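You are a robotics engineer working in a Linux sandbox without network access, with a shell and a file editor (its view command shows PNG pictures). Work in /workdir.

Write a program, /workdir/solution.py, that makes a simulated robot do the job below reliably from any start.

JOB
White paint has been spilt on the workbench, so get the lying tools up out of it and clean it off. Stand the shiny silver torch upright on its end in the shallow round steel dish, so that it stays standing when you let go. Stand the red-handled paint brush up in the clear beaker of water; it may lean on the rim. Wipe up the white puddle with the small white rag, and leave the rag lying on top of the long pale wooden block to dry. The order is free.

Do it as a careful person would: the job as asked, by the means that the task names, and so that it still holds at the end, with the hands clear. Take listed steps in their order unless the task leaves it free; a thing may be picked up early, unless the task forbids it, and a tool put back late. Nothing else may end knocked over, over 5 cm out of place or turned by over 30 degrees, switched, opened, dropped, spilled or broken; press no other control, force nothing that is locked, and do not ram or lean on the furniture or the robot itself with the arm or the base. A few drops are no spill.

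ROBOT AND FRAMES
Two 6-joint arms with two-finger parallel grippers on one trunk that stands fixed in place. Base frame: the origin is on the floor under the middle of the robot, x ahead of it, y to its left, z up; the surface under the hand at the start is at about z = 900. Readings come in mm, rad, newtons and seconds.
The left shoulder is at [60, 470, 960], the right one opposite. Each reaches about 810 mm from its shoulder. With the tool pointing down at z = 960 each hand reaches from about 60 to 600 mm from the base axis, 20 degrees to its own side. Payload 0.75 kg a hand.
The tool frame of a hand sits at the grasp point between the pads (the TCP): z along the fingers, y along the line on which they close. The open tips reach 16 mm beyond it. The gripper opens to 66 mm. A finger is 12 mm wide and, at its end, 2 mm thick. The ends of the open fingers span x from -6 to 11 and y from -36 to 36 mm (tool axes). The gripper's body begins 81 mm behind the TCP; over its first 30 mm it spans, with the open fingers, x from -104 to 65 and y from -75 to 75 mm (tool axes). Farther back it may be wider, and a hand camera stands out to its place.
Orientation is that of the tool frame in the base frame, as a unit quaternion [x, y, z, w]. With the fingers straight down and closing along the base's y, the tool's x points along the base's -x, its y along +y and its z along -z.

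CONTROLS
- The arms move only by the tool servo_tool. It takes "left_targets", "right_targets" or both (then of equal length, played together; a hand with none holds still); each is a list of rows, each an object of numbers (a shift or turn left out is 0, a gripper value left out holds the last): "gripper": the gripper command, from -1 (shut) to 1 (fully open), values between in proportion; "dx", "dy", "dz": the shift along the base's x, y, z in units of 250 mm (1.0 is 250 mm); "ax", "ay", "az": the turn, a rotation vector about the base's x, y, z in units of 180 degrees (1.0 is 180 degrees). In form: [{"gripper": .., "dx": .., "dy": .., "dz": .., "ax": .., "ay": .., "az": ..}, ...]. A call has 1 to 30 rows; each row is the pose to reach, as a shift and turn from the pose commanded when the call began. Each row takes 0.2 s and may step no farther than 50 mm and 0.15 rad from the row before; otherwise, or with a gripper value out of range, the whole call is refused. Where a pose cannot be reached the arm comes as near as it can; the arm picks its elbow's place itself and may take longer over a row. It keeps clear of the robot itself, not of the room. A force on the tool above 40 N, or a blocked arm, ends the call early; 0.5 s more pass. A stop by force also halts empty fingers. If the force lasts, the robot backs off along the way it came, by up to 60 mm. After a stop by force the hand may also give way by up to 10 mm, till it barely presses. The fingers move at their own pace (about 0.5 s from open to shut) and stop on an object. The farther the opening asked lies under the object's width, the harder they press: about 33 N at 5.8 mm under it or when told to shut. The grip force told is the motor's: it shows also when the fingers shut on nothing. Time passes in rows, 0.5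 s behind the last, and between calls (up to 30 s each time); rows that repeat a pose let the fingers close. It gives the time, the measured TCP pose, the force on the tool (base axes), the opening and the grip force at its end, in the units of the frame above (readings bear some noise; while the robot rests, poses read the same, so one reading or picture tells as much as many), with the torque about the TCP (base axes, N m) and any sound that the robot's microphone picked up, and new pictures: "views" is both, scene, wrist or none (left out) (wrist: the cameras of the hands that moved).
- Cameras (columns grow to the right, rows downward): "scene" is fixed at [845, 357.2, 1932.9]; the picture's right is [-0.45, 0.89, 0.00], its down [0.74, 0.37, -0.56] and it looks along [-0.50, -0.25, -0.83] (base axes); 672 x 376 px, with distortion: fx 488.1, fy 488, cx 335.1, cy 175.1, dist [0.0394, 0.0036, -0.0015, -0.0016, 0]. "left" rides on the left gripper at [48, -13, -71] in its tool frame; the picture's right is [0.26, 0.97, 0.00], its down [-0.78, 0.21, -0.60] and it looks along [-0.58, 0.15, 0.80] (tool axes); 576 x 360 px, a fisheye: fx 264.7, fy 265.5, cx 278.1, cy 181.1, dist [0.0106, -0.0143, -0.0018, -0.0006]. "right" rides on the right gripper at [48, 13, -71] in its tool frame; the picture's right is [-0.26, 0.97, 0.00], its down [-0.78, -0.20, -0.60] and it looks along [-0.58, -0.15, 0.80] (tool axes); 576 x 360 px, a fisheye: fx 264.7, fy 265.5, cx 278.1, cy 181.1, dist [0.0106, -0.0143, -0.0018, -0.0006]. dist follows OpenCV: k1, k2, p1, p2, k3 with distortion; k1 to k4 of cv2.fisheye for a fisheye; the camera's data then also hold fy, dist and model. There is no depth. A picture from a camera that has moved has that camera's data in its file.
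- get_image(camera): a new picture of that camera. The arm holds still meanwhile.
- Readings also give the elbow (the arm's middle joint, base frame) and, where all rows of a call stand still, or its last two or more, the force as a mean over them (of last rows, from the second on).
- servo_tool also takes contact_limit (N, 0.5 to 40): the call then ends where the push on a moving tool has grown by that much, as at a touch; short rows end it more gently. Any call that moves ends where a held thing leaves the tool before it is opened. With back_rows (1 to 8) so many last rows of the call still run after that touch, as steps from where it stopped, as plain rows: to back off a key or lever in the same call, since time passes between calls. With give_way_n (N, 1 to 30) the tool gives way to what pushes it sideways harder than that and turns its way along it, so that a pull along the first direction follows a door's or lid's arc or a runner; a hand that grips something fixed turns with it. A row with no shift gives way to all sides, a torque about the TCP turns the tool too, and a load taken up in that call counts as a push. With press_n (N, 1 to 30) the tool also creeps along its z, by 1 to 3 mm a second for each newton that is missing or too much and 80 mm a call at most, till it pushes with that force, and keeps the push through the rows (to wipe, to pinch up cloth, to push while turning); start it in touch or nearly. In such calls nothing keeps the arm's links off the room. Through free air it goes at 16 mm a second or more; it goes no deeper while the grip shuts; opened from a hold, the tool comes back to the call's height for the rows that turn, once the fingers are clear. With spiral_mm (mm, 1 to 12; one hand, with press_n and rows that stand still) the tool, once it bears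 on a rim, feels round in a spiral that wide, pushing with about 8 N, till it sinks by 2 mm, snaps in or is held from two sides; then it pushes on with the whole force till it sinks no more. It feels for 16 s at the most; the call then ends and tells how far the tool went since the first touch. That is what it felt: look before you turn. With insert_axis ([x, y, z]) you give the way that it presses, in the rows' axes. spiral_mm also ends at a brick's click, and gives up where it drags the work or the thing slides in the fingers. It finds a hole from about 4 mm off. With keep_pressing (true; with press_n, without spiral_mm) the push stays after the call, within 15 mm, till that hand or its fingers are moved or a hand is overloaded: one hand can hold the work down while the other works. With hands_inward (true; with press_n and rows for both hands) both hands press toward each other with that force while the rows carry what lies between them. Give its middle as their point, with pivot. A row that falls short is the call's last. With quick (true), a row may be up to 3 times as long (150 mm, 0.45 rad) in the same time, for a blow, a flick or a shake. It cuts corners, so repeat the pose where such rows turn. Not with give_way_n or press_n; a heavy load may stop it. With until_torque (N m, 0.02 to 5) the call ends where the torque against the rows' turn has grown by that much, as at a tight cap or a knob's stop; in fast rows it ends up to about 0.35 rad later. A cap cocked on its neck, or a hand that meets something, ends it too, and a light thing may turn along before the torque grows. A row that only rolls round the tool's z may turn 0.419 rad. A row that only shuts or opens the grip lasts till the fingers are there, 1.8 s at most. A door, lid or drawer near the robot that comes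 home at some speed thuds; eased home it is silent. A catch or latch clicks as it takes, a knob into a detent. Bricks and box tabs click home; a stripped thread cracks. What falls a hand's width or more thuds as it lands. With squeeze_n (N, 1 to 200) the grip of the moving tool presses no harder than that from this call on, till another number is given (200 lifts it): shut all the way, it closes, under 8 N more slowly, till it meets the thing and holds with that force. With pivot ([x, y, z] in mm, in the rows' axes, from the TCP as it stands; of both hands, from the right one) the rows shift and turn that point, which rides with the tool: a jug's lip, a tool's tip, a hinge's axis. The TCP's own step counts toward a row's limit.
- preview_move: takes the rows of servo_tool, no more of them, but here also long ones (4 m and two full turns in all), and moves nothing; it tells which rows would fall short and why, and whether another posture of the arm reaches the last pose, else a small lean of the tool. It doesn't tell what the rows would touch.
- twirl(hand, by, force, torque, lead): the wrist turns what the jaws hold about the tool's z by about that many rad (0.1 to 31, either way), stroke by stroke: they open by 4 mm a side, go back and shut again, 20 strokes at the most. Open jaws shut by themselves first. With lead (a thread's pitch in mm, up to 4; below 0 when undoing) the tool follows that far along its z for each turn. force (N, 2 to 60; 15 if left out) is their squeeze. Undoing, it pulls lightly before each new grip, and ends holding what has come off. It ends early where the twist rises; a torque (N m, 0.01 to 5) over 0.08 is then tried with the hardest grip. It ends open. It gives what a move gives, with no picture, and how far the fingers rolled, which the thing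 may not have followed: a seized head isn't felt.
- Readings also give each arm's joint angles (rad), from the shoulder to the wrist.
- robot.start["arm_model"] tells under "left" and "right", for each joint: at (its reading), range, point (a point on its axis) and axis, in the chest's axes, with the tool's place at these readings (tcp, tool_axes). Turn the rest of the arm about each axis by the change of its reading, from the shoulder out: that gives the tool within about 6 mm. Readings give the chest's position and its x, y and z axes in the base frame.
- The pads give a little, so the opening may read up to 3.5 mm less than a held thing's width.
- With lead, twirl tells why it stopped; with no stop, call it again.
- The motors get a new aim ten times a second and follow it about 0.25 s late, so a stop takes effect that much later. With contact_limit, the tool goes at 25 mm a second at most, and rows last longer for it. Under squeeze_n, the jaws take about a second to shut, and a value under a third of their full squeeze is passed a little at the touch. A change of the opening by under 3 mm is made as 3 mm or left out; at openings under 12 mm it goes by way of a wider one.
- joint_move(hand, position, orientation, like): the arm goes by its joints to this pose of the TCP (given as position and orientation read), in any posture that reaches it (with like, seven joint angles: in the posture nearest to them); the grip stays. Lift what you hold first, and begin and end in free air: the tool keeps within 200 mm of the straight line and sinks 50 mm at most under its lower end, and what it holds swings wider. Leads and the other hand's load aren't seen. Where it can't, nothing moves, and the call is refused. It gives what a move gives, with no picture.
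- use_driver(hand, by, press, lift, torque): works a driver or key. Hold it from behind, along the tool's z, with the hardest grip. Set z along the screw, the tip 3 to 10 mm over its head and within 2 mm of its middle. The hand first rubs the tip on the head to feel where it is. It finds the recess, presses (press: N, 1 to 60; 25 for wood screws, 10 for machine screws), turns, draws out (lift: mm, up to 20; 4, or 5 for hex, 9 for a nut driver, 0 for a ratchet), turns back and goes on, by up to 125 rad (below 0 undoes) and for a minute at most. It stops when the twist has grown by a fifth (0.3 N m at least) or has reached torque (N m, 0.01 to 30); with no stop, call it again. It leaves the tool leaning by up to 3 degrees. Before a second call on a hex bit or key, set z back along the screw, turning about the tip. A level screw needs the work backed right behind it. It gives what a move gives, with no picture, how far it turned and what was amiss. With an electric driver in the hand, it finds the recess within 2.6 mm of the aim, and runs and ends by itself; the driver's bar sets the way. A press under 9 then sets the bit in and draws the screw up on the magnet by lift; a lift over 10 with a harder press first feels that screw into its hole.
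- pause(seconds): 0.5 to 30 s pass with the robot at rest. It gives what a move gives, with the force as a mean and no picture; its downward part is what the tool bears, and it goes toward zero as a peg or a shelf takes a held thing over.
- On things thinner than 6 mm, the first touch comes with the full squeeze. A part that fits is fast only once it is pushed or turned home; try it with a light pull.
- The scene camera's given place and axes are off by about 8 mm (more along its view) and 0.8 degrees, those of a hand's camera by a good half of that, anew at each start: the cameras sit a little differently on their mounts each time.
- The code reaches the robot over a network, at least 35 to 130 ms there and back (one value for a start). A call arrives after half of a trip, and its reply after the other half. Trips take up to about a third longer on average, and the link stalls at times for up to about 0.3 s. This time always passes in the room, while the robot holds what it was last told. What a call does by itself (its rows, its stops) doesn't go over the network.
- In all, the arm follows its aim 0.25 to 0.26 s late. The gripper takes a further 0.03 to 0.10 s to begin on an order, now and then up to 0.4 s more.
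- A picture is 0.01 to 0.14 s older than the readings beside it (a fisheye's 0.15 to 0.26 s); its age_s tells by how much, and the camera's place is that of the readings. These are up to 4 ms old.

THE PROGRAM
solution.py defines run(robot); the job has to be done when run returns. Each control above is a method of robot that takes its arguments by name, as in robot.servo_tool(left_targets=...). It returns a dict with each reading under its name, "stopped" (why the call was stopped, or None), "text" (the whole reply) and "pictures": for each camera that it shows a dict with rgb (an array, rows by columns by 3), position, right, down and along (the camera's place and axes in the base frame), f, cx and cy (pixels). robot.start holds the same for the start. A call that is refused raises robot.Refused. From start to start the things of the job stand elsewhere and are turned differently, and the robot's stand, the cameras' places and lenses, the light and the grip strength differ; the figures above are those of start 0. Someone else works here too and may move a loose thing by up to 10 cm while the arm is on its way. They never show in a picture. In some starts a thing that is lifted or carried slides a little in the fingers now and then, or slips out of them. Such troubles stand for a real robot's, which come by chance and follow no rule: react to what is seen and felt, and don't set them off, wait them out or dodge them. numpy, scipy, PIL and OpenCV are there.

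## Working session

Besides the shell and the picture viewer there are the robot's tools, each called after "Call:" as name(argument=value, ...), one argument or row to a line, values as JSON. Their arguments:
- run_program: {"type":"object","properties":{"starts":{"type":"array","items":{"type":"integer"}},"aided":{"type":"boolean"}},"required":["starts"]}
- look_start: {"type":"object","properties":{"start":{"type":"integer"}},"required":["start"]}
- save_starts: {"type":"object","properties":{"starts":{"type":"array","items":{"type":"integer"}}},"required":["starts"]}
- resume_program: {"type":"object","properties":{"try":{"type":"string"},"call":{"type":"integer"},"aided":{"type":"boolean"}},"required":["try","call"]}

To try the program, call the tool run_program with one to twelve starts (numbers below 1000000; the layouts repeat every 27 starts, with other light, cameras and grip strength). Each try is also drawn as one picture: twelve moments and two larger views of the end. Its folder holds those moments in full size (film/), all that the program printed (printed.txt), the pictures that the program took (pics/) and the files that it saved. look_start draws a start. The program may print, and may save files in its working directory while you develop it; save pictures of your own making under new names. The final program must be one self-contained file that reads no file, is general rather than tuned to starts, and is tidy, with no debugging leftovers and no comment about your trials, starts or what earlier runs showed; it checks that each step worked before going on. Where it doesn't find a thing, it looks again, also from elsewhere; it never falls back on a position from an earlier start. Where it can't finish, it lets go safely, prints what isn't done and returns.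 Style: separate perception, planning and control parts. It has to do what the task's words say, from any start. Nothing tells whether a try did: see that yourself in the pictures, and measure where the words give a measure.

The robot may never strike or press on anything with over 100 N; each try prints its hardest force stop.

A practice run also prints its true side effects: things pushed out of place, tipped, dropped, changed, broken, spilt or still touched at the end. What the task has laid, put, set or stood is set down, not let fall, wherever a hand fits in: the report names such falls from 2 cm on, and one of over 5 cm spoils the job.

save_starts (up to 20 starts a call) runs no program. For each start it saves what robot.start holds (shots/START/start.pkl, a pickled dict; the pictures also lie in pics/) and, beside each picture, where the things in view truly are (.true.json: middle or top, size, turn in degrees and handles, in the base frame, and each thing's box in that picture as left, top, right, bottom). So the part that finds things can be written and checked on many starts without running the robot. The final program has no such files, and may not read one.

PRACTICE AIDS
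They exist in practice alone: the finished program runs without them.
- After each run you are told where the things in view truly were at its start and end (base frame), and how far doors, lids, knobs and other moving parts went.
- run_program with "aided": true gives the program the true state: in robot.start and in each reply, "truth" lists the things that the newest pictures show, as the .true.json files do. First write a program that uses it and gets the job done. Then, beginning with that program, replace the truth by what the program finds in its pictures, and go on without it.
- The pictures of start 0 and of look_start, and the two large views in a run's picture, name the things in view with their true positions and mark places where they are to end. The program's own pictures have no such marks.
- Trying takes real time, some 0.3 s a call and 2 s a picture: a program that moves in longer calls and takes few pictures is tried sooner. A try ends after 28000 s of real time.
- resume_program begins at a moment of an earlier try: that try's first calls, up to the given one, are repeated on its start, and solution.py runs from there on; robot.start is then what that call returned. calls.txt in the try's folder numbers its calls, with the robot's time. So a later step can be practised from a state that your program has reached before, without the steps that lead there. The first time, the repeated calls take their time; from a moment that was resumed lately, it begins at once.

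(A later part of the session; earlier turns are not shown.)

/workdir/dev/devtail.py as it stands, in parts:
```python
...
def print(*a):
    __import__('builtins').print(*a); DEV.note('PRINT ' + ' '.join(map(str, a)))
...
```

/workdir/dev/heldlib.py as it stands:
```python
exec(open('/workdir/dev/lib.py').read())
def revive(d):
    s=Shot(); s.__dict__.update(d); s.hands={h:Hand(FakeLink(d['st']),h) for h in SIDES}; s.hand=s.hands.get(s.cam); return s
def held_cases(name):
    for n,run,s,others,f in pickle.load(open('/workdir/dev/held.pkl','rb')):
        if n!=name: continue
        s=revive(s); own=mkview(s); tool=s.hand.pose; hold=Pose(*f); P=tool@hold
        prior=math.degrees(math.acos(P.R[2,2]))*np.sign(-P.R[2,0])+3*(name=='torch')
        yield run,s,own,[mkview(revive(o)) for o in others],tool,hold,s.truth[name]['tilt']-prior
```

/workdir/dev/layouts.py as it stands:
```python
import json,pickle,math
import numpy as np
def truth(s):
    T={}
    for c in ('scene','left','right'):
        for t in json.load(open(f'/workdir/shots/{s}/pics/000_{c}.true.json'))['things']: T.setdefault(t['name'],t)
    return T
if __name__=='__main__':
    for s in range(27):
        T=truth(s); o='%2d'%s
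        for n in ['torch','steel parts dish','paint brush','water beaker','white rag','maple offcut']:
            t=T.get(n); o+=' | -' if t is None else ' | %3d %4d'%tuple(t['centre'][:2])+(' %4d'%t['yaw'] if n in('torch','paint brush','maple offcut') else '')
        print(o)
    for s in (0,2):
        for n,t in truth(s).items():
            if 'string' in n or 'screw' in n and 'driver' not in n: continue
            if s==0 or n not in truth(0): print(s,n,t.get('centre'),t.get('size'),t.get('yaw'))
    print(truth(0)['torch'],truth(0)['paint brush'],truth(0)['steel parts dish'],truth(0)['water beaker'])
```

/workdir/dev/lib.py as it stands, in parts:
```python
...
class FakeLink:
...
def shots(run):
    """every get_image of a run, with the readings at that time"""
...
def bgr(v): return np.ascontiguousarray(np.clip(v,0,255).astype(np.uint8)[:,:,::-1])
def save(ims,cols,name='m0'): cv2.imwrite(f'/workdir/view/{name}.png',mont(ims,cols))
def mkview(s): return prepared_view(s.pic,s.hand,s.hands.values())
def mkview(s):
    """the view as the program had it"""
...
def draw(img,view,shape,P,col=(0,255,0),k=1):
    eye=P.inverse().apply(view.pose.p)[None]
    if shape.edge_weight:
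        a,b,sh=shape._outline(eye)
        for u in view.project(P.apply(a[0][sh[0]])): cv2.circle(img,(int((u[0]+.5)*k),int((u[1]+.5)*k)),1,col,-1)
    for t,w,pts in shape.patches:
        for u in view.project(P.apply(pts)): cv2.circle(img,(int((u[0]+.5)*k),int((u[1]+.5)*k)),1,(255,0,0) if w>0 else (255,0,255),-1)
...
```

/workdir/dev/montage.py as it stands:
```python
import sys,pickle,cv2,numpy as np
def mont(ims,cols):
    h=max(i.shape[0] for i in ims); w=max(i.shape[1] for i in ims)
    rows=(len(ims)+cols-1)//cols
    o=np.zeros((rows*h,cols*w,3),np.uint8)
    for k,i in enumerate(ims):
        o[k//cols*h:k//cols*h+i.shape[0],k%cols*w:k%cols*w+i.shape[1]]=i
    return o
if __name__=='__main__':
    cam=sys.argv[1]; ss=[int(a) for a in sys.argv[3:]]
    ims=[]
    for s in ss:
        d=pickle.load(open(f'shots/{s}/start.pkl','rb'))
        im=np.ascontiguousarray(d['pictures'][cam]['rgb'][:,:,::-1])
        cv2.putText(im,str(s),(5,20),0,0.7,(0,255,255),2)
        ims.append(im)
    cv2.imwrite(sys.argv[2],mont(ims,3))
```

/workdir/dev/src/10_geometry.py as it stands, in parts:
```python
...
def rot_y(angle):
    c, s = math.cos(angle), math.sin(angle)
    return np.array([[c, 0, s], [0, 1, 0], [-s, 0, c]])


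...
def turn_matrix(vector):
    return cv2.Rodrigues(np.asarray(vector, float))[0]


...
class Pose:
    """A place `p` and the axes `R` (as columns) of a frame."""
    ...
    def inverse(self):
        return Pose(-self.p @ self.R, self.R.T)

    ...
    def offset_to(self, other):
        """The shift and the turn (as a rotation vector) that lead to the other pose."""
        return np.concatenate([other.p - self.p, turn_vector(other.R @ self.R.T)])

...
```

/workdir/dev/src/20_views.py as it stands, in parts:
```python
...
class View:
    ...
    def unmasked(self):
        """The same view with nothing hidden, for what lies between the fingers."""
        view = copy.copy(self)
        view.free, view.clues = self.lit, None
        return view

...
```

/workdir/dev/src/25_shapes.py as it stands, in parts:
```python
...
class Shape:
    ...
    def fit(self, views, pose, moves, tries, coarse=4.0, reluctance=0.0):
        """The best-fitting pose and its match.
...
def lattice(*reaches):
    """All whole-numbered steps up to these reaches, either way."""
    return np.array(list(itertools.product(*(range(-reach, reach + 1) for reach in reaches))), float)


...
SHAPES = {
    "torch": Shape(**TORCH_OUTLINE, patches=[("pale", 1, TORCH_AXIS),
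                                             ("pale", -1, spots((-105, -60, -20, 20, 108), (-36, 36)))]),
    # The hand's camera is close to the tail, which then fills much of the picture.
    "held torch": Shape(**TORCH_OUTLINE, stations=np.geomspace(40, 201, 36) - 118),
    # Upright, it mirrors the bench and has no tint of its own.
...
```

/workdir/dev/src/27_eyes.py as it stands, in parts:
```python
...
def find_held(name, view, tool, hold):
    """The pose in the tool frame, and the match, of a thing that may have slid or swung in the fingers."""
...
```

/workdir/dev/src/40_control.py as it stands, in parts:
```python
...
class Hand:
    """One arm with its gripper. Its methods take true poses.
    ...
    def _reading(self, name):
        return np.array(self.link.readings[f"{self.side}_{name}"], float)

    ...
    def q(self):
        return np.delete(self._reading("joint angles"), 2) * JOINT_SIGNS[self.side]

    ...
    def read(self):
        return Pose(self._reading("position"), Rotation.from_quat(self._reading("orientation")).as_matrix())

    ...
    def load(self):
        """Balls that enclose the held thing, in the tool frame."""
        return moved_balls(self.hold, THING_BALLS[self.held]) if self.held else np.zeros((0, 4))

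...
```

```bash
cd /workdir; cat dev/src/25_shapes.py; cat dev/lib.py; cat dev/tplan3.py
```

```text
# ======================================================================================
# Perception: finding things by their shapes
# ======================================================================================

def ramp(values, low, high):
    return np.clip((values - low) / (high - low), 0, 1)


class Clues:
    """What each pixel of a view tells: the direction of an edge, and how well it fits some tints."""

    def __init__(self, view):
        self.free, self.cache = view.free, {}
        shade = np.log(blurred(view.colour, 0.8) + 0.2)
        red, green, blue = np.moveaxis(shade, -1, 0)
        across, down = (cv2.Sobel(shade, cv2.CV_32F, *order, scale=1 / 8) for order in ((1, 0), (0, 1)))
        xx, xy, yy = ((a * b).mean(axis=2) for a, b in ((across, across), (across, down), (down, down)))
        strongest = cv2.dilate(xx + yy, np.ones((5, 5)))
        pale = ramp(shade.min(axis=2), 0.45, 0.8) * ramp(np.ptp(shade, axis=2), 0.35, 0.2)
        self.layers = {
            "edge": np.dstack([yy - xx, -2 * xy]) / (strongest[..., None] + 0.03 ** 2),
            "pale": pale,
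            "cloth": ramp(shade.min(axis=2), 0.4, 0.7) * ramp(red - blue, 0.17, 0.1),
            "plain": pale * ramp(np.sqrt(strongest), 0.04, 0.015),
            "red": ramp(red - green - np.maximum(green - blue, 0), 0.15, 0.4),
            "wood": ramp(red - blue, 0.15, 0.3) * ramp(red - green, 0.42, 0.3) * ramp(green, 0.45, 0.7),
            "water": ramp(blue - red, 0.03, 0.15) * ramp(blue - red, 0.45, 0.3),
            "free": np.ones_like(red)}

    @classmethod
    def of(cls, view):
        if view.clues is None:
            view.clues = cls(view)
        return view.clues

    def at(self, layer, pixels, blur):
        if (layer, blur) not in self.cache:
            self.cache[layer, blur] = blurred((self.layers[layer].T * self.free.T).T.copy(), blur)
        return cv2.remap(self.cache[layer, blur], pixels.astype(np.float32), None, cv2.INTER_LINEAR)


def ring(x, width, thickness, count, faces=0):
    """Edge points around an oval section. With `faces` (+1 or -1), the body hides those on its far side."""
    angles = np.linspace(0, FULL_TURN, count, endpoint=False)
    cos, sin, zero = np.cos(angles), np.sin(angles), np.zeros(count)
    return np.column_stack([zero + x, width * cos, thickness * sin, zero, -width * sin, thickness * cos,
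                            zero + faces, abs(faces) * cos, abs(faces) * sin])


def straight(start, end, count):
    """Edge points along a line."""
    points = np.linspace(start, end, count + 2)[1:-1]
    return np.column_stack([points, np.tile(np.subtract(end, start), (count, 1)), np.zeros((count, 3))])


def arc(centre, radius, start, count):
    """Edge points on a level circle, from the angle `start` round the back to minus that angle."""
    angles = np.linspace(start, FULL_TURN - start, count)
    cos, sin, zero = np.cos(angles), np.sin(angles), np.zeros(count)
    return np.column_stack([centre + radius * np.column_stack([cos, sin, zero]), -sin, cos, np.zeros((count, 4))])


def rectangle(half_x, half_y, z):
    corners = [(-half_x, -half_y, z), (half_x, -half_y, z), (half_x, half_y, z), (-half_x, half_y, z)]
    return np.vstack([straight(corners[i - 1], corners[i], 10 if i % 2 else 4) for i in range(4)])


def spots(xs, ys, z=0.0):
    return np.array([(x, y, z) for x in xs for y in ys], float)


def circle_spots(radius, count):
    """Points around the x axis."""
    return ring(0, radius, radius, count)[:, :3]


class Shape:
    """How a thing looks, in its own frame.

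    edges: rows of a point, the edge's direction there, and the side from which it can be seen.
    sections: rows of (x, half width, half thickness) of a rounded body, whose outline counts as edges.
    stations: the x between which that outline is sampled; every 9 mm if left out.
    patches: (tint, weight, points); a negative weight asks for the tint to be absent.
    """

    def __init__(self, edges=None, sections=None, stations=None, patches=(), edge_weight=1.0):
        self.edges = np.zeros((0, 9)) if edges is None else np.vstack(edges)
        self.sections = np.zeros((0, 2, 3))
        if sections is not None:
            known = np.array(sections, float)
            if stations is None:
                stations = np.linspace(known[0, 0], known[-1, 0], math.ceil(np.ptp(known[:, 0]) / 9) + 1)
            rows = np.column_stack([np.interp(stations, known[:, 0], column) for column in known.T])
            self.sections = np.stack([(rows[:-1] + rows[1:]) / 2, rows[1:]], axis=1)
        self.patches, self.edge_weight = patches, edge_weight * (edges is not None)
        self.total_weight = self.edge_weight + sum(weight for _, weight, _ in patches if weight > 0)

    def _outline(self, eyes):
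        """For each camera place: edge points, a second point along each edge, and which ones show."""
        points, along, faces = np.split(self.edges, 3, axis=1)
        towards = eyes[:, None] - points
        shows = ((towards * faces)[..., 0] >= 0) | ((towards * faces)[..., 1:].sum(axis=-1) >= 0)
        pairs = [np.broadcast_to(np.stack([points, points + along / length(along)[:, None]], axis=1),
                                 (len(eyes), len(points), 2, 3))]
        x, width, thickness = np.moveaxis(self.sections, -1, 0)
        y, z = eyes[:, 1, None, None] / width, eyes[:, 2, None, None] / thickness
        distance = np.hypot(y, z)
        for sign in (-1, 1):
            angle = np.arctan2(z, y) + sign * np.arccos(1 / np.maximum(distance, 1))
            pairs.append(np.stack([x + 0 * angle, width * np.cos(angle), thickness * np.sin(angle)], axis=-1))
            shows = np.hstack([shows, distance[..., 0] > 1.2])
        pairs = np.concatenate(pairs, axis=1)
        return pairs[:, :, 0], pairs[:, :, 1], shows

    def _evidence(self, view, places, axes, blur):
        """What one view shows of the edges and of each patch: how much is found, and how much is in sight."""
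        clues, scale = Clues.of(view), view.focal[0] / length(places - view.pose.p)
        blur = 1.4 ** max(0, round(math.log(blur * np.median(scale), 1.4)))
        evidence = np.zeros((2, len(places), 1 + len(self.patches)))

        def pixels(points):
            return view.project(points @ axes.transpose(0, 2, 1) + places[:, None])

        if self.edge_weight:
            points, beyond, shows = self._outline(((view.pose.p - places)[:, None] @ axes)[:, 0])
            at = pixels(points)
            u, v = np.moveaxis(pixels(beyond) - at, -1, 0)
            # Points on an edge that is seen end-on crowd together, so they count less.
            least = 0.35 * scale[:, None] * length(beyond - points)
            wanted = np.dstack([u * u - v * v, 2 * u * v]) / np.maximum(u * u + v * v, least ** 2)[..., None]
            # Blurring thins an edge out; the factor makes up for that.
            found = (clues.at("edge", at, blur) * wanted).sum(axis=-1) * math.hypot(1, 0.7 * blur)
            evidence[..., 0] = [(values * shows).mean(axis=1) for values in (found, clues.at("free", at, blur))]
        for k, (tint, _, points) in enumerate(self.patches, 1):
            at = pixels(points)
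            evidence[..., k] = [clues.at(layer, at, blur).mean(axis=1) for layer in (tint, "free")]
        return evidence

    def match(self, views, places, axes, blur):
        """How well the shape fits the views in each of many poses, from 0 to 1. `blur` is in mm."""
        weights = np.array([self.edge_weight] + [weight for _, weight, _ in self.patches])
        evidence = np.zeros((2, len(places), len(weights)))
        best_trust, best_sight = np.full((2, len(places), 1), 1e-3)
        for view, start in itertools.product(views, range(0, len(places), 2000)):
            in_sight = Clues.of(view).at("free", view.project(places[None, start:start + 2000]), 30.0)[0] > 0.03
            part = start + np.flatnonzero(in_sight)
            if len(part):
                trust = np.minimum(1, 2.6 / view.pixel_size(places[part]))[:, None] ** 3
                shown = self._evidence(view, places[part], axes[part], blur)
                evidence[:, part] += trust * shown
                sight = np.minimum(1, 5 * shown[1].mean(axis=1))[:, None]
                best_trust[part] = np.maximum(best_trust[part], trust * sight)
                best_sight[part] = np.maximum(best_sight[part], sight)
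        found, seen = evidence
        return best_sight * found / np.maximum(seen, 0.6 * best_trust) @ weights / self.total_weight

    def fit(self, views, pose, moves, tries, coarse=4.0, reluctance=0.0):
        """The best-fitting pose and its match.

        The poses tried first are `pose` moved by `tries` @ `moves`, where a move is a shift and a turn.
        The best few of them are then refined, from a blur of `coarse` mm downward.
        Each step away from `pose` takes `reluctance` off the match.
        """
        def match(steps, blur):
            offsets = steps.reshape(-1, len(moves)) @ moves
            axes = Rotation.from_rotvec(offsets[:, 3:]).as_matrix() @ pose.R
            matches = self.match(views, pose.p + offsets[:, :3], axes, blur)
            return matches.reshape(steps.shape[:-1]) - reluctance * length(steps)

        scores, leads = match(tries, coarse), []
        for _ in range(6):
            leads.append(tries[np.argmax(scores)])
            scores[np.abs(tries - leads[-1]).max(axis=1) < 1.5] = -math.inf
        leads, random = np.array(leads, float), np.random.default_rng(0)
        for stride, share in ((0.6, 1), (0.5, 1), (0.4, 0.5), (0.3, 0.5), (0.2, 0.25), (0.15, 0.25), (0.08, 0.25)):
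            around = random.normal(0, stride, (1, 25 * len(moves), len(moves)))
            around[:, 0] = 0
            scores = match(leads[:, None] + around, coarse * share)
            leads += around[0, scores.argmax(axis=1)]
        best = scores.max(axis=1).argmax()
        return pose.offset_by(leads[best] @ moves), float(scores.max())


def lattice(*reaches):
    """All whole-numbered steps up to these reaches, either way."""
    return np.array(list(itertools.product(*(range(-reach, reach + 1) for reach in reaches))), float)


TORCH_OUTLINE = dict(
    edges=[ring(-78, 14.2, 14.2, 24, -1), *(ring(x, TORCH_HEAD, TORCH_HEAD, 14, 1) for x in (53, 83))],
    sections=[(x, radius, radius) for x, radius in ((-78, 14.7), (27, 14.7), (47, TORCH_HEAD), (83, TORCH_HEAD))])
TORCH_AXIS = spots(range(-72, 80, 12), (0,))
BRUSH_OUTLINE = dict(
    edges=[arc((-97, 0, 0), 13.2, 1.9, 10), arc((-96.5, 0, 6), 4.3, 0.4, 8),
           *(straight((x, -22, 7), (x, 22, 7), 5) for x in (20, 59))],
    sections=[(-99, 13.2, 7), (-85, 15.3, 8.5), (-75, 15.5, 8.5), (-55, 13, 8), (-45, 11.5, 7), (-30, 10.2, 6.5),
              (-20, 11.7, 6.5), (-10, 16.3, 7), (0, 20.3, 7), (15, 24.5, 7), (22, 25.5, 7), (95, 25.5, 7)])
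BRUSH_HANDLE = np.vstack([spots(range(-88, -55, 10), (-7, 7)), spots((-45, -30, -15), (0,)),
                          spots((3, 11), (-13, 0, 13))])
PINCHED_RAG = np.vstack([spots((-36, -26, 26, 36), (-10, 0, 10)), spots((-13, 0, 13), (0,))])
AROUND_RAG = np.vstack([spots((-30, 0, 30), (-34, 34)), spots((-60, 60), (-12, 12))])

SHAPES = {
    "torch": Shape(**TORCH_OUTLINE, patches=[("pale", 1, TORCH_AXIS),
                                             ("pale", -1, spots((-105, -60, -20, 20, 108), (-36, 36)))]),
    # The hand's camera is close to the tail, which then fills much of the picture.
    "held torch": Shape(**TORCH_OUTLINE, stations=np.geomspace(40, 201, 36) - 118),
    # Upright, it mirrors the bench and has no tint of its own.
    "standing torch": Shape(**TORCH_OUTLINE),
    # On the dish, it is hardly paler than what lies around it.
    "toppled torch": Shape(**TORCH_OUTLINE, patches=[("pale", 0.3, TORCH_AXIS)]),
    "brush": Shape(**BRUSH_OUTLINE, patches=[("red", 1, BRUSH_HANDLE), ("pale", 0.4, spots((32, 48), (-15, 0, 15))),
                                             ("red", -1, spots((-125, -80, -35, 45, 80), (-28, 28)))]),
    "block": Shape([rectangle(BLOCK_LENGTH / 2, BLOCK_WIDTH / 2, BLOCK_HEIGHT / 2)],
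                   patches=[("wood", 1, spots((-70, -55, 0, 55, 70), (-20, 0, 20), BLOCK_HEIGHT / 2))]),
    "rag": Shape([rectangle(RAG_LENGTH / 2, RAG_WIDTH / 2, 2)],
                 patches=[("pale", 0.5, spots((-43, 43), (-16, 0, 16))),
                          ("plain", 0.8, spots(range(-32, 33, 8), (-8, 0, 8))), ("pale", -1, AROUND_RAG)]),
    "used rag": Shape([straight((x * 22, y * 21, 2), (x * 44, y * 21, 2), 3) for x in (-1, 1) for y in (-1, 1)]
                      + [straight((x, -20, 2), (x, 20, 2), 4) for x in (-45, 45)], edge_weight=0.5,
                      patches=[("cloth", 1, PINCHED_RAG), ("cloth", -1, AROUND_RAG)]),
    "dish": Shape([ring(-DISH_HEIGHT, DISH_RADIUS, DISH_RADIUS, 48), ring(-DISH_FLOOR, 63, 63, 16)],
                  patches=[("pale", 0.3, circle_spots(40, 12) - (30, 0, 0))]),
    "beaker": Shape([ring(-BEAKER_HEIGHT, BEAKER_RADIUS, BEAKER_RADIUS, 10), ring(-BEAKER_WATER, 44, 44, 28),
                     ring(0, 39, 39, 28, -1)], [(-BEAKER_WATER, 44, 44), (0, 39, 39)],
                    patches=[("water", 0.4, np.vstack([circle_spots(22, 6) - (z, 0, 0) for z in (10, 55)]))]),
    "puddle": Shape(patches=[("pale", 1, circle_spots(28, 16)), ("plain", 0.5, circle_spots(16, 8)),
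                             ("pale", -2, circle_spots(55, 16))]),
}
import sys,time,glob,pickle,json; sys.path.insert(0,'/workdir/dev')
from montage import mont
for f in sorted(glob.glob('/workdir/dev/src/*.py')): exec(compile(open(f).read(),f,'exec'))
np.set_printoptions(precision=1,suppress=True,linewidth=200)
NAMES={'torch':'torch','steel parts dish':'dish','paint brush':'brush','water beaker':'beaker','white rag':'rag','maple offcut':'block'}
class Shot: pass
class FakeLink:
    def __init__(s,r): s.readings=r
def shots(run):
    """every get_image of a run, with the readings at that time"""
    log=pickle.load(open(run+'/log.pkl','rb')); st={}; out=[]; T={}
    for i,(n,k,r,ex) in enumerate(log):
        st={**st,**{a:b for a,b in r.items() if a not in('pictures','truth')}}
        for t in r.get('truth') or []:
            if t['name'] in NAMES: T={**T,NAMES[t['name']]:t}
        if n!='get_image': continue
        s=Shot(); s.i=i+1; s.cam=k['camera']; s.pic=r['pictures'][s.cam]; s.hands={h:Hand(FakeLink(st),h) for h in SIDES}; s.hand=s.hands.get(s.cam)
        s.ex=ex; s.truth=T; s.seen=[NAMES[t['name']] for t in r.get('truth') or [] if t['name'] in NAMES]; s.notes=' '.join(ex.get('notes',[])); s.t=st['clock']; out.append(s)
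    return out
def bgr(v): return np.ascontiguousarray(np.clip(v,0,255).astype(np.uint8)[:,:,::-1])
def save(ims,cols,name='m0'): cv2.imwrite(f'/workdir/view/{name}.png',mont(ims,cols))
def mkview(s): return prepared_view(s.pic,s.hand,s.hands.values())
def mkview(s):
    """the view as the program had it"""
    v=View(s.pic)
    for h in SIDES: s.hands[h].arm.unknowns=s.ex['unknowns'][h]
    if s.hand is not None:
        v.mount_on(s.hand.side,s.hand.q,s.hand.read); v.hide_fingers(s.hand.read,s.hand.gap); v.carry_to(Pose(*s.ex['pose'])@v.mount.inverse())
    else: v.pose=Pose(*s.ex['pose'])
    for h in s.hands.values():
        if h.side in s.ex.get('holds',{}): n,p,R=s.ex['holds'][h.side]; h.held,h.hold=n,Pose(p,R)
        v.hide_balls(moved_balls(h.pose,h.load) if h is s.hand else h.balls()+(0,0,0,8))
    v.balance(); return v
DOWN=rot_y(math.pi/2)
def draw(img,view,shape,P,col=(0,255,0),k=1):
    eye=P.inverse().apply(view.pose.p)[None]
    if shape.edge_weight:
        a,b,sh=shape._outline(eye)
        for u in view.project(P.apply(a[0][sh[0]])): cv2.circle(img,(int((u[0]+.5)*k),int((u[1]+.5)*k)),1,col,-1)
    for t,w,pts in shape.patches:
        for u in view.project(P.apply(pts)): cv2.circle(img,(int((u[0]+.5)*k),int((u[1]+.5)*k)),1,(255,0,0) if w>0 else (255,0,255),-1)
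def crop(view,shape,P,half=100,size=340,extra=()):
    u=view.project(P.p); r=half*view.focal[0]/length(P.p-view.pose.p); k=size/2/r
    M=np.array([[k,0,size/2-k*u[0]],[0,k,size/2-k*u[1]]]); im=cv2.warpAffine(bgr(view.rgb*(0.6+0.4*view.free[...,None])),M,(size,size),flags=cv2.INTER_CUBIC)
    for shp,Q,col in ((shape,P,(0,255,0)),)+tuple(extra):
        eye=Q.inverse().apply(view.pose.p)[None]
        if shp.edge_weight:
            a,b,sh=shp._outline(eye); pts=a[0][sh[0]]
        else: pts=np.vstack([p for _,_,p in shp.patches])
        for w in view.project(Q.apply(pts)): cv2.circle(im,tuple(int(round(x)) for x in M@(*w,1)),1,col,-1)
    return im
def survey_views(run):
    """scene + hand views of the first survey, adjusted like the program does"""
    S=shots(run)[:5]; vs=[]
    for s in S:
        s.ex=dict(s.ex); vs.append(mkview(s))
    BenchMap(vs); return S,vs
exec(open('/workdir/dev/lib.py').read())
from layouts import truth
def things(s):
    T={NAMES[n]:t for n,t in truth(s).items() if n in NAMES}; out={}
    for n,t in T.items():
        R=RESTING[n].R; out[n]=Pose(on_bench(t['centre'][:2],RESTING[n].p[2]-BENCH),rot_z(math.radians(t.get('yaw') or 139))@R)
    r=out['rag'].p; out['puddle']=Pose(on_bench((r[0]-187,r[1]-291)),FOOT_DOWN); return out
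PARK={s:joints_for(s,PARKED[s]) for s in SIDES}
def planner(T,side,without): return Planner(Calibration(side),PARK[side],Obstacles(T,arm_balls([s for s in SIDES if s!=side][0],PARK[[s for s in SIDES if s!=side][0]]),(without,)))
def plan(T,name):
    seq=partial(wiping_options,T['puddle']) if name=='rag' else partial(standing_options,name,T[GOALS[name]])
    c,g,q,side=min([(*plan_grasp(planner(T,s,name),name,T[name],seq),s) for s in SIDES],key=cost_of)
    if name=='rag' and g is not None: c+=min(laying_options(T['block'],planner(T,side,name),g.hold),key=cost_of)[0]
    return c,g,q,side
def moved(T,mv,rng,turn=0):
    for _ in range(200):
        U=dict(T); U[mv]=Pose(T[mv].p+heading(rng.uniform(0,6.3))*rng.uniform(40,100),rot_z(rng.uniform(-turn,turn))@T[mv].R)
        if U[mv].p[0]<T['rag'].p[0]-240+VESSELS.get(mv,(25,))[0]: continue
        bl=moved_balls(U[mv],THING_BALLS[mv]) if mv in THING_BALLS else np.array([[*U[mv].p[:2],915,VESSELS[mv][0]]])
        if Obstacles(U,np.array([[0,0,0,1.]]),[mv]).clearance(bl,bench=False)>0: return U
if __name__=='__main__':
    name=sys.argv[1]; rng=np.random.default_rng(0); t=time.time()
    print(name,' '.join('%d:%s%.0f'%(s,r[3][0],r[0]) for s in range(27) for r in [plan(things(s),name)]),'%.0fs'%(time.time()-t))
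    for mv in (name,GOALS[name]):
        cs=[]; bad=[]
        for k in range(81):
            U=moved(things(k%27),mv,rng,.4); c=plan(U,name)[0]; cs.append(c)
            if c>25: bad.append('%d:%s%d>%s c%.0f'%(k%27,U[name].p[:2].astype(int),math.degrees(U[name].yaw),U[GOALS[name]].p[:2].astype(int),c))
        cs=np.array(cs); print('  moved',mv,'inf',np.isinf(cs).sum(),'>10',(cs>10).sum(),'of',len(cs),'; '.join(bad))
```

```bash
cd /workdir; cat > /tmp/t50.py <<'E'
exec(open('/workdir/dev/lib.py').read())
run='/workdir/runs/'+sys.argv[1]; side=sys.argv[2]
log=pickle.load(open(run+'/log.pkl','rb')); st={}; unk=None
for i,(n,k,r,ex) in enumerate(log):
    st.update({a:b for a,b in r.items() if a not in('pictures','truth')})
    if 'unknowns' in ex: unk=ex['unknowns'][side]
    if int(sys.argv[3])<=i+1<=int(sys.argv[4]):
        h=Hand(FakeLink(st),side); h.arm.unknowns=unk
        P=h.pose
        print(i+1,n,len(k.get(side+'_targets',[])),'t%.0f'%st['clock'],P.p,'z',P.R[:,2].round(2).tolist(),'q',h.q.round(2).tolist(),'F',h._reading('wrist_force'),'g',h.gap,(r.get('stopped') or '')[:50],' | '.join(ex.get('notes',[]))[:90])
print(unk.round(3).tolist())
E
python /tmp/t50.py 048_start74 right 50 66; python /tmp/t50.py 048_start74 right 347 361
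```

```text
50 servo_tool 0 t88 [ 275.6 -472.9 1205.4] z [-0.0, -0.02, -1.0] q [0.03, -0.35, 1.44, -0.05, 2.06, 0.01] F [6.  0.3 3. ] g 66.0  
51 servo_tool 17 t92 [356.4  -6.2 985.9] z [0.13, 0.3, -0.94] q [1.0, 0.47, 1.2, 0.03, 1.13, -0.16] F [ -9.9 -15.5  -4. ] g 66.0  
52 pause 0 t93 [356.3  -5.4 985.9] z [0.13, 0.31, -0.94] q [1.0, 0.47, 1.2, 0.03, 1.13, -0.16] F [ -8.5 -15.9  -2.2] g 66.0  
53 get_image 0 t93 [354.7  -6.2 984.2] z [0.13, 0.3, -0.94] q [1.0, 0.47, 1.2, 0.03, 1.13, -0.16] F [ -8.5 -15.9  -2.2] g 66.0  rest torch n3 l0 m0.62 at[387  45 919] y64 t-3
54 servo_tool 4 t94 [378.6  23.3 958.5] z [0.16, 0.29, -0.94] q [1.0, 0.63, 1.02, 0.0, 1.15, -0.13] F [-12.8 -19.3  -4.5] g 66.0  
55 servo_tool 1 t96 [375.9  28.7 961.2] z [0.14, 0.31, -0.94] q [1.0, 0.64, 1.0, 0.03, 1.16, -0.15] F [-10.6 -15.6  -3.3] g 66.0  
56 pause 0 t97 [376.2  29.  960.7] z [0.14, 0.31, -0.94] q [1.0, 0.64, 1.0, 0.03, 1.16, -0.15] F [ -7.8 -12.4  -1.1] g 66.0  
57 get_image 0 t97 [375.4  28.8 961.4] z [0.14, 0.32, -0.94] q [1.0, 0.64, 1.0, 0.03, 1.16, -0.15] F [ -7.8 -12.4  -1.1] g 66.0  close torch True at[386  45 919] y64 t-3
58 servo_tool 3 t98 [389.1  45.6 936.7] z [0.16, 0.31, -0.94] q [1.0, 0.74, 0.9, 0.01, 1.14, -0.13] F [-12.7 -20.5  -2.7] g 66.0  
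59 servo_tool 1 t99 [384.3  44.6 932.3] z [0.14, 0.3, -0.94] q [1.01, 0.74, 0.91, 0.02, 1.15, -0.13] F [2.  1.8 5.2] g 66.0  
60 servo_tool 1 t100 [387.6  45.8 936.5] z [0.15, 0.31, -0.94] q [1.0, 0.74, 0.89, 0.02, 1.15, -0.15] F [ -8.1 -10.6  -1.2] g 66.0  
61 servo_tool 4 t101 [386.8  43.5 922.7] z [0.16, 0.31, -0.94] q [1.0, 0.74, 0.95, 0.01, 1.1, -0.14] F [ 7.9 10.4 14.4] g 66.0  
62 servo_tool 2 t103 [374.5  50.3 921.7] z [0.14, 0.31, -0.94] q [1.02, 0.74, 0.96, 0.02, 1.1, -0.14] F [-15.5 -16.3   0.9] g 26.2  grip 0 z902.8 r F[-16 -16   1] g26.2/33.1
63 servo_tool 4 t104 [383.3  43.8 932.2] z [0.15, 0.3, -0.94] q [1.01, 0.74, 0.92, 0.0, 1.14, -0.13] F [ -1.8  -3.4 -10.4] g 26.2  
64 servo_tool 5 t106 [384.   45.7 987.9] z [0.15, 0.3, -0.94] q [1.01, 0.75, 0.71, 0.0, 1.34, -0.13] F [-16.  -24.1  -9.2] g 26.2  
65 pause 0 t107 [385.   45.  989.1] z [0.15, 0.3, -0.94] q [1.01, 0.75, 0.7, 0.0, 1.34, -0.13] F [-15.7 -23.2  -9.7] g 26.2  
66 get_image 0 t107 [385.2  44.8 989.8] z [0.15, 0.3, -0.94] q [1.01, 0.75, 0.7, 0.0, 1.34, -0.13] F [-15.7 -23.2  -9.7] g 26.2  held torch m0.10 ch[  1.3  -7.1 -12.2][ 1.3 13.8  0.8] at[401  32 998] y62 t11 | PRINT Set
[-0.002, -0.001, 0.004, 0.027, -0.008, 0.006, 0.0, 0.005, 0.001, 1.547, -2.331, 1.759, 5.579, -1.997, -7.417, 0.0, 0.003, 0.0]
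347 servo_tool 18 t821 [372.1   2.5 981.5] z [0.02, 0.23, -0.97] q [0.95, 0.65, 0.88, 0.09, 1.42, -0.44] F [-13.4 -18.1  -4.3] g 66.0  
348 pause 0 t822 [371.2   3.3 981.3] z [0.02, 0.23, -0.97] q [0.95, 0.65, 0.88, 0.09, 1.42, -0.44] F [-12.5 -17.9  -4.8] g 66.0  
349 get_image 0 t822 [371.4   3.2 981.2] z [0.02, 0.23, -0.97] q [0.95, 0.65, 0.88, 0.09, 1.42, -0.44] F [-12.5 -17.9  -4.8] g 66.0  rest torch n3 l0 m0.69 at[386  52 919] y78 t-3
350 servo_tool 4 t824 [384.5  32.9 960.6] z [0.05, 0.23, -0.97] q [0.97, 0.81, 0.66, 0.06, 1.45, -0.4] F [-15.5 -23.3  -5.9] g 66.0  
351 servo_tool 1 t824 [382.6  38.6 961.7] z [0.05, 0.25, -0.97] q [0.98, 0.81, 0.65, 0.07, 1.44, -0.4] F [-14.1 -21.9  -4.9] g 66.0  
352 servo_tool 1 t825 [382.8  34.3 963.7] z [0.05, 0.24, -0.97] q [0.98, 0.8, 0.68, 0.06, 1.44, -0.4] F [18.1 28.2  5. ] g 66.0  
353 pause 0 t826 [382.6  33.9 964.1] z [0.05, 0.24, -0.97] q [0.98, 0.79, 0.68, 0.06, 1.44, -0.4] F [ 6.2  8.6 -3.1] g 66.0  
354 get_image 0 t826 [382.6  33.8 964.1] z [0.05, 0.24, -0.97] q [0.98, 0.79, 0.68, 0.06, 1.44, -0.4] F [ 6.2  8.6 -3.1] g 66.0  close torch True at[387  52 919] y79 t-3
355 servo_tool 3 t828 [385.5  51.2 932.6] z [0.04, 0.25, -0.97] q [0.99, 0.89, 0.61, 0.08, 1.41, -0.4] F [-15.8 -25.   -4.8] g 66.0  
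356 servo_tool 1 t829 [387.6  51.5 933.4] z [0.05, 0.24, -0.97] q [0.99, 0.91, 0.56, 0.07, 1.44, -0.41] F [-15.7 -25.3  -5. ] g 66.0  
357 servo_tool 4 t830 [385.4  52.6 922.2] z [0.04, 0.25, -0.97] q [0.99, 0.9, 0.63, 0.07, 1.39, -0.41] F [21.  29.7  4.1] g 66.0  
358 servo_tool 2 t832 [385.2  52.8 922.3] z [0.05, 0.25, -0.97] q [0.99, 0.89, 0.64, 0.08, 1.37, -0.41] F [12.1 17.7  1.1] g 26.8  grip 0 z903.9 r F[12 18  1] g26.8/33.3
359 servo_tool 3 t833 [385.4  50.9 929.4] z [0.05, 0.24, -0.97] q [0.99, 0.9, 0.6, 0.07, 1.42, -0.4] F [-16.6 -25.7  -5.6] g 26.8  PRINT Setback: the right arm cannot follow the line.
360 servo_tool 0 t834 [384.8  51.7 928.8] z [0.05, 0.24, -0.97] q [0.99, 0.9, 0.59, 0.07, 1.42, -0.4] F [-16.8 -25.9  -7. ] g 26.8  grip 66.0 z1128.0 l F[-4  3 -2] g66.0/0.1 | PRINT Setback: the right arm cannot reach the 
361 servo_tool 2 t836 [384.8  51.7 928.8] z [0.05, 0.24, -0.97] q [0.99, 0.9, 0.59, 0.07, 1.42, -0.4] F [3.  4.2 0.9] g 66.0  grip 66.0 z910.6 r F[3 4 1] g66.0/0.2
[-0.002, -0.001, 0.004, 0.027, -0.008, 0.006, 0.0, 0.005, 0.001, 1.547, -2.331, 1.759, 5.579, -1.997, -7.417, 0.0, 0.003, 0.0]
```

```bash
cd /workdir
cat > /tmp/t51.py <<'E'
exec(open('/workdir/dev/lib.py').read())
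S=shots('/workdir/runs/048_start71'); get=lambda i:[s for s in S if s.i==i][0]
s=get(84); own=mkview(s); oth=[mkview(get(85)),mkview(get(86))]
tool=s.hand.pose; hold=s.hand.hold; thing=tool@hold
x,y,z=tool.R.T
shape=SHAPES['held torch']
for views,lab in (([own.unmasked()],'own'),([own],'own masked'),([own.unmasked()]+oth,'all')):
    res=[]
    for ang in np.arange(-3,3.01,0.25):
        base=Pose(tool.p+turn_matrix(ang*y)@(thing.p-tool.p),turn_matrix(ang*y)@thing.R)
        shifts=[(*shift,0,0,0) for shift in (2*base.R[:,0],3*np.cross(base.R[:,0],y),2*y)]
        turns=[(*np.cross(turn,base.p-tool.p),*turn) for turn in (0.05*y,0.02*z,0.02*x)]
        P,m=shape.fit(views,base,np.array(shifts+turns),lattice(6,3,1,2,0,0),coarse=2.0,reluctance=0.004)
        res.append((m,ang,P))
    print(lab,' '.join('%.2f:%.2f'%(a,m) for m,a,P in res))
    m,a,P=max(res,key=lambda r:r[0]); print('  best',m,a,(tool.inverse()@P).p,np.degrees(hold.offset_to(tool.inverse()@P)[3:]))
    if lab=='own': best=P
ims=[]
for v in [own]+oth:
    im=cv2.resize(bgr(v.rgb),(576,360)) if False else bgr(v.rgb); draw(im,v,shape,best); ims.append(cv2.resize(im,(560,340)))
save(ims,3)
E
python /tmp/t51.py
```

```text
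own -3.00:0.30 -2.75:0.16 -2.50:0.06 -2.25:0.22 -2.00:0.27 -1.75:0.33 -1.50:0.33 -1.25:0.35 -1.00:0.34 -0.75:0.32 -0.50:0.33 -0.25:0.22 0.00:0.20 0.25:0.17 0.50:0.17 0.75:0.25 1.00:0.29 1.25:0.31 1.50:0.37 1.75:0.41 2.00:0.40 2.25:0.38 2.50:0.35 2.75:0.33 3.00:0.32
  best 0.4050718891586563 1.75 [ 4.7  1.3 20.3] [  0.7 105.9  -0.4]
own masked -3.00:0.00 -2.75:0.00 -2.50:0.00 -2.25:0.00 -2.00:0.01 -1.75:0.02 -1.50:0.02 -1.25:0.03 -1.00:0.03 -0.75:0.08 -0.50:0.09 -0.25:0.08 0.00:0.00 0.25:0.00 0.50:0.00 0.75:0.00 1.00:0.00 1.25:0.00 1.50:0.00 1.75:0.00 2.00:0.00 2.25:0.00 2.50:0.00 2.75:0.27 3.00:0.00
  best 0.27412229365630114 2.75 [-9.1  7.3 -3.7] [  4.8 157.6   0.3]
all -3.00:0.22 -2.75:0.14 -2.50:0.13 -2.25:0.17 -2.00:0.24 -1.75:0.26 -1.50:0.28 -1.25:0.25 -1.00:0.24 -0.75:0.20 -0.50:0.19 -0.25:0.20 0.00:0.19 0.25:0.17 0.50:0.10 0.75:0.18 1.00:0.21 1.25:0.22 1.50:0.22 1.75:0.28 2.00:0.31 2.25:0.22 2.50:0.25 2.75:0.25 3.00:0.24
  best 0.31169896442914463 2.0 [ 7.   1.2 24.1] [ -0.1 104.9   1.4]
```

View /workdir/view/m0.png

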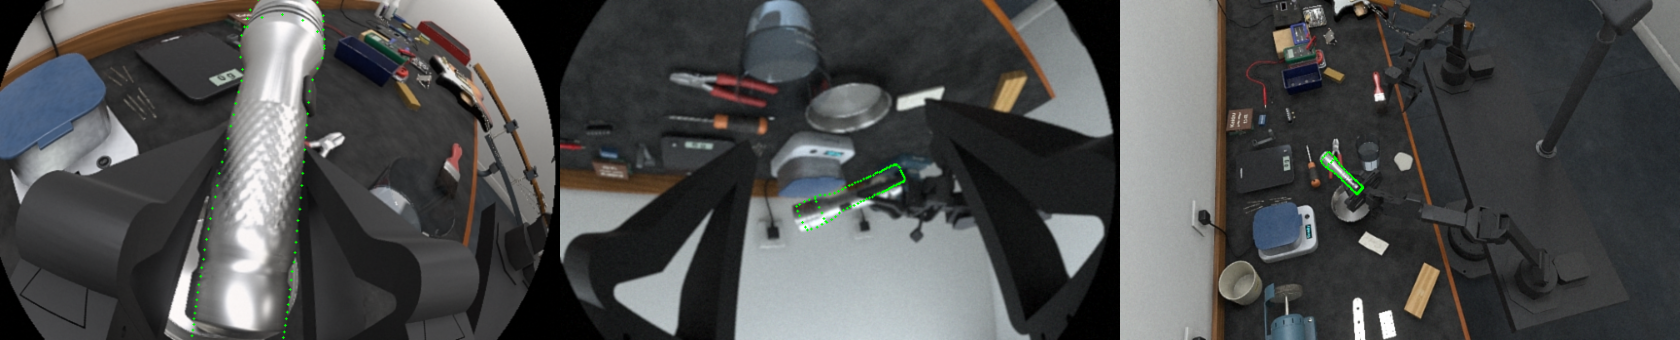

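```bash
cd /workdir; nproc; cat > dev/mkheld2.py <<'E'
exec(open('/workdir/dev/lib.py').read())
# collects own-camera pictures of the held torch / brush from the runs, with the hold as it was gripped
out=[]
for run in sorted(glob.glob('/workdir/runs/04[0-9]_start*'))+sorted(glob.glob('/workdir/runs/05[0-9]_start*')):
    try: S=shots(run)
    except Exception as e: continue
    first=None; last_i=None
    log=pickle.load(open(run+'/log.pkl','rb'))
    grips=[i+1 for i,e in enumerate(log) if any(n.startswith('grip 0') for n in e[3].get('notes',[]))]
    for k,s in enumerate(S):
        h=s.ex.get('holds',{}).get(s.cam)
        if not h or h[0]=='rag': continue
        g=max(i for i in grips if i<s.i)
        if g!=last_i: first=h; last_i=g
        notes=[n for o in S[k:k+3] if o.i<=s.i+2 for n in o.ex.get('notes',[]) if n.startswith('held')]
        if not notes: continue
        pack=lambda s:dict(i=s.i,cam=s.cam,pic=s.pic,ex={a:b for a,b in s.ex.items()},truth=s.truth,t=s.t,st=s.hands['left'].link.readings)
        others=[pack(o) for o in S[k+1:k+3] if o.i<=s.i+2]
        out.append((h[0],run.split('/')[-1],pack(s),others,first[1:],notes[0]))
pickle.dump(out,open('/workdir/dev/held2.pkl','wb')); print(len(out),sum(o[0]=='torch' for o in out))
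E
python dev/mkheld2.py; ls -la dev/held2.pkl
cat > /tmp/t52.py <<'E'
exec(open('/workdir/dev/heldlib.py').read())
from multiprocessing import Pool
cases=[c for c in pickle.load(open('/workdir/dev/held2.pkl','rb')) if c[0]==sys.argv[1]]
def one(k):
    name,run,s,others,f,note=cases[k]
    s=revive(s); own=mkview(s); tool=s.hand.pose; hold=Pose(*f)
    r=[find_held(name,own,tool,Pose((0,0,0),rot_y(a))@hold) for a in (0,0.9,1.7)]
    return run,s.i,len(others),[(m,np.degrees(hold.offset_to(h)[4]),h.inverse().p) for h,m in r]
cv2.setNumThreads(1)
with Pool(6) as p: R=p.map(one,range(len(cases)))
pickle.dump(R,open('/tmp/t52_%s.pkl'%sys.argv[1],'wb'))
m=np.array([[x[0] for x in r[3]] for r in R])
print('n',len(m),'narrow pct',np.percentile(m[:,0],[0,2,5,10,25,50,90]).round(2).tolist())
for r in R:
    a=r[3]
    if max(a[1][0],a[2][0])>a[0][0]-0.05 or a[0][0]<0.22: print(r[0],r[1],r[2],' | '.join('m%.2f sw%.0f at%s'%x for x in a))
E
time python /tmp/t52.py torch
```

```text
2
324 144
-rw-r--r-- 1 agent agent 324555780 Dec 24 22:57 dev/held2.pkl
n 144 narrow pct [0.1, 0.2, 0.22, 0.23, 0.25, 0.27, 0.33]
040_start44 44 2 m0.27 sw2 at[-5.2 -2.5 -4.8] | m0.24 sw74 at[-16.5  -3.1  -1.7] | m0.24 sw76 at[-12.8  -2.8  -0.3]
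040_start45 49 0 m0.24 sw-0 at[ 6.4 -3.2  3. ] | m0.18 sw50 at[ 8.  -2.6  3.6] | m0.22 sw112 at[-15.9  -1.4  -5.6]
040_start46 40 2 m0.26 sw-0 at[-2.2 -0.4 -2.6] | m0.21 sw43 at[ 1.  -0.2 -0.9] | m0.09 sw115 at[-16.2  -4.3 -10.9]
040_start46 46 0 m0.25 sw-0 at[ 3.5 -1.3 -2.2] | m0.25 sw43 at[-5.6  0.   1.5] | m0.17 sw81 at[-19.   -0.2   2.1]
040_start48 83 0 m0.23 sw0 at[-0.8 -1.4 -2.8] | m0.23 sw65 at[-11.6  -1.   -1.5] | m0.21 sw69 at[-11.9  -1.1   1.2]
040_start49 40 2 m0.27 sw0 at[ 1.  -0.5  0.2] | m0.27 sw44 at[ 1.3 -0.   0.5] | m0.11 sw123 at[-11.1  -4.4  -6.8]
040_start49 46 0 m0.27 sw-1 at[-1.5 -1.2  2.7] | m0.25 sw43 at[-1.4 -0.6  3.3] | m0.18 sw82 at[-18.9  -0.8   1.7]
041_start45 49 0 m0.24 sw-0 at[ 6.4 -3.2  3. ] | m0.18 sw50 at[ 8.  -2.6  3.6] | m0.22 sw112 at[-15.9  -1.4  -5.6]
042_start45 49 0 m0.24 sw-0 at[ 6.4 -3.2  3. ] | m0.18 sw50 at[ 8.  -2.6  3.6] | m0.22 sw112 at[-15.9  -1.4  -5.6]
043_start45 49 0 m0.24 sw-0 at[ 6.4 -3.2  3. ] | m0.18 sw50 at[ 8.  -2.6  3.6] | m0.22 sw112 at[-15.9  -1.4  -5.6]
044_start45 42 2 m0.26 sw-0 at[ 1.  -1.9  2.3] | m0.19 sw47 at[-2.9 -1.4  6.5] | m0.22 sw72 at[-9.5 -0.6  2.6]
044_start45 50 0 m0.23 sw-0 at[ 3.6 -2.6  2.4] | m0.19 sw49 at[-7.2 -2.1  6.8] | m0.20 sw129 at[-11.4  -0.5  -6.5]
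044_start51 39 0 m0.28 sw-1 at[-7.3  1.5 -1.6] | m0.24 sw57 at[-5.5  2.1 -1.6] | m0.22 sw83 at[-13.8   2.6   1. ]
044_start53 45 0 m0.35 sw5 at[-24.7   0.3   1.4] | m0.17 sw74 at[-20.1   0.6  -4.3] | m0.30 sw95 at[-18.3   1.1  -1.7]
045_start54 36 0 m0.27 sw-1 at[ 0.  -0.5  0.3] | m0.25 sw69 at[-13.4   0.1  -0.3] | m0.20 sw74 at[-13.2   0.8   2.3]
045_start54 41 2 m0.23 sw-0 at[ 2.7 -2.1  2.1] | m0.19 sw72 at[-18.7   0.4  -2.7] | m0.16 sw73 at[-17.8  -0.5   3.5]
045_start54 52 0 m0.22 sw-0 at[ 1.2 -3.   2.4] | m0.20 sw69 at[-15.3  -1.5  -2.1] | m0.16 sw74 at[-9.  -1.1  0.1]
045_start55 36 0 m0.11 sw2 at[-3.1  1.8 -2.9] | m0.17 sw79 at[-10.8  -0.2  -2.7] | m0.19 sw91 at[-9.  -1.3  0.2]
045_start55 83 0 m0.27 sw0 at[-2.1 -2.3 -3.6] | m0.21 sw73 at[-5.2 -1.7 -0.1] | m0.22 sw75 at[-7.5 -0.6 -3.3]
045_start55 87 2 m0.20 sw0 at[ 4.  -2.8 -4.1] | m0.18 sw72 at[-10.7  -4.3  -5.2] | m0.13 sw83 at[-9.7 -3.8 -1.8]
045_start55 95 0 m0.24 sw-0 at[ 3.5  0.2 -1.9] | m0.19 sw72 at[-11.4  -0.7  -3. ] | m0.14 sw79 at[-14.5   1.8  -1.6]
045_start55 98 0 m0.22 sw0 at[ 1.5 -2.5 -0.1] | m0.19 sw74 at[-14.6  -2.3  -6.3] | m0.14 sw78 at[ 0.7 -0.4 -2.7]
045_start57 43 0 m0.33 sw-0 at[-0.8 -0.7  2.3] | m0.32 sw65 at[-12.   -0.9  -1.5] | m0.28 sw68 at[-12.8  -0.4   0.6]
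045_start58 35 0 m0.32 sw-0 at[-13.3  -1.9   4.9] | m0.32 sw68 at[-16.3   1.7  -0.1] | m0.29 sw69 at[-16.4   1.7   0.4]
045_start58 42 2 m0.27 sw0 at[-4.9 -1.9  2. ] | m0.26 sw71 at[-13.7  -1.4  -0.7] | m0.25 sw74 at[-18.2  -0.3   1.8]
045_start58 48 2 m0.26 sw0 at[-0.3 -3.2 -0.4] | m0.26 sw72 at[-13.2  -2.5   0. ] | m0.24 sw75 at[-13.5  -1.6   2.3]
045_start58 54 0 m0.27 sw0 at[ 0.6 -1.6  0.1] | m0.26 sw72 at[-13.4  -0.8   0.5] | m0.24 sw73 at[-13.5  -0.4   1.3]
045_start58 57 0 m0.22 sw0 at[ 1.4 -3.1  1.2] | m0.25 sw69 at[-16.3  -3.4  -0.4] | m0.22 sw72 at[-14.   -1.8   2.6]
046_start60 51 0 m0.23 sw-1 at[-1.5 -0.2  1. ] | m0.21 sw69 at[-15.8  -0.5  -1.3] | m0.18 sw70 at[-12.5  -0.   -0.7]
046_start62 61 0 m0.30 sw-0 at[-12.4  -2.9  -3.4] | m0.23 sw84 at[-11.7  -2.6  -1.7] | m0.28 sw85 at[-14.7  -3.6  -2.7]
046_start63 38 0 m0.29 sw-1 at[ 2.6 -1.5 -1.4] | m0.25 sw75 at[-10.2  -1.    1.2] | m0.24 sw76 at[-11.5  -0.8   1.6]
046_start63 48 0 m0.21 sw-1 at[ 1.5 -2.4 -0.9] | m0.18 sw77 at[-16.6  -1.6  -3.9] | m0.18 sw77 at[-16.8  -2.3   1.6]
046_start64 37 0 m0.25 sw-0 at[4.  1.1 0.3] | m0.22 sw70 at[-14.7   3.   -2.8] | m0.28 sw105 at[-14.3   2.5  -4.4]
046_start64 51 0 m0.21 sw0 at[ 6.3  1.3 -0.1] | m0.16 sw48 at[-10.3   1.    3.9] | m0.17 sw71 at[-4.7  3.4 -2.9]
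047_start66 50 0 m0.22 sw-4 at[-3.8 -3.4  2.1] | m0.11 sw60 at[-4.1  2.7  4.1] | m0.13 sw90 at[-11.5   3.1   3. ]
047_start67 47 0 m0.24 sw-0 at[6.2 0.9 0.1] | m0.22 sw68 at[-11.2   0.4  -2. ] | m0.13 sw79 at[-7.8  0.2  1.6]
047_start67 50 0 m0.19 sw-2 at[-4.6  0.2  5.8] | m0.20 sw53 at[2.8 1.4 1.3] | m0.14 sw82 at[-19.5   3.4   0.3]
047_start71 51 0 m0.26 sw1 at[ 3.1 -1.9  0.7] | m0.20 sw76 at[-13.3  -1.8  -1. ] | m0.21 sw78 at[-12.7   0.6   3.4]
048_start71 84 2 m0.20 sw-23 at[ 0.  -2.5 -9.2] | m0.28 sw71 at[-15.1  -0.8  -3. ] | m0.40 sw108 at[-26.8  -1.7 -12.5]
048_start73 47 0 m0.27 sw0 at[ 0.9  1.7 -3. ] | m0.23 sw69 at[-5.9  1.3  0.9] | m0.20 sw72 at[-6.1  2.9  3.9]
048_start73 50 0 m0.23 sw-1 at[-0.7  2.6 -4.1] | m0.19 sw74 at[-19.5   4.4  -2.6] | m0.15 sw83 at[-17.6   4.2   2.3]
048_start74 66 0 m0.10 sw14 at[ 5.8 20.3 -6.8] | m0.10 sw47 at[ 7.1 16.2  2.4] | m0.09 sw80 at[-9.1  9.   2.4]
048_start75 48 0 m0.27 sw-0 at[-1.7 -4.3 -0.8] | m0.23 sw69 at[-16.8  -3.8  -3.3] | m0.19 sw73 at[-14.6  -2.3   0.2]
048_start76 46 0 m0.23 sw-0 at[-5.7 -1.1 -2. ] | m0.19 sw46 at[-0.6 -1.2  3. ] | m0.16 sw75 at[-11.7   0.2   5.4]
048_start76 49 0 m0.24 sw-0 at[-5.9 -1.6 -1.3] | m0.20 sw43 at[-2.3 -2.1  2. ] | m0.16 sw70 at[-11.9  -1.6   1. ]
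real	1m23.564s
user	2m44.484s
sys	0m0.514s
```

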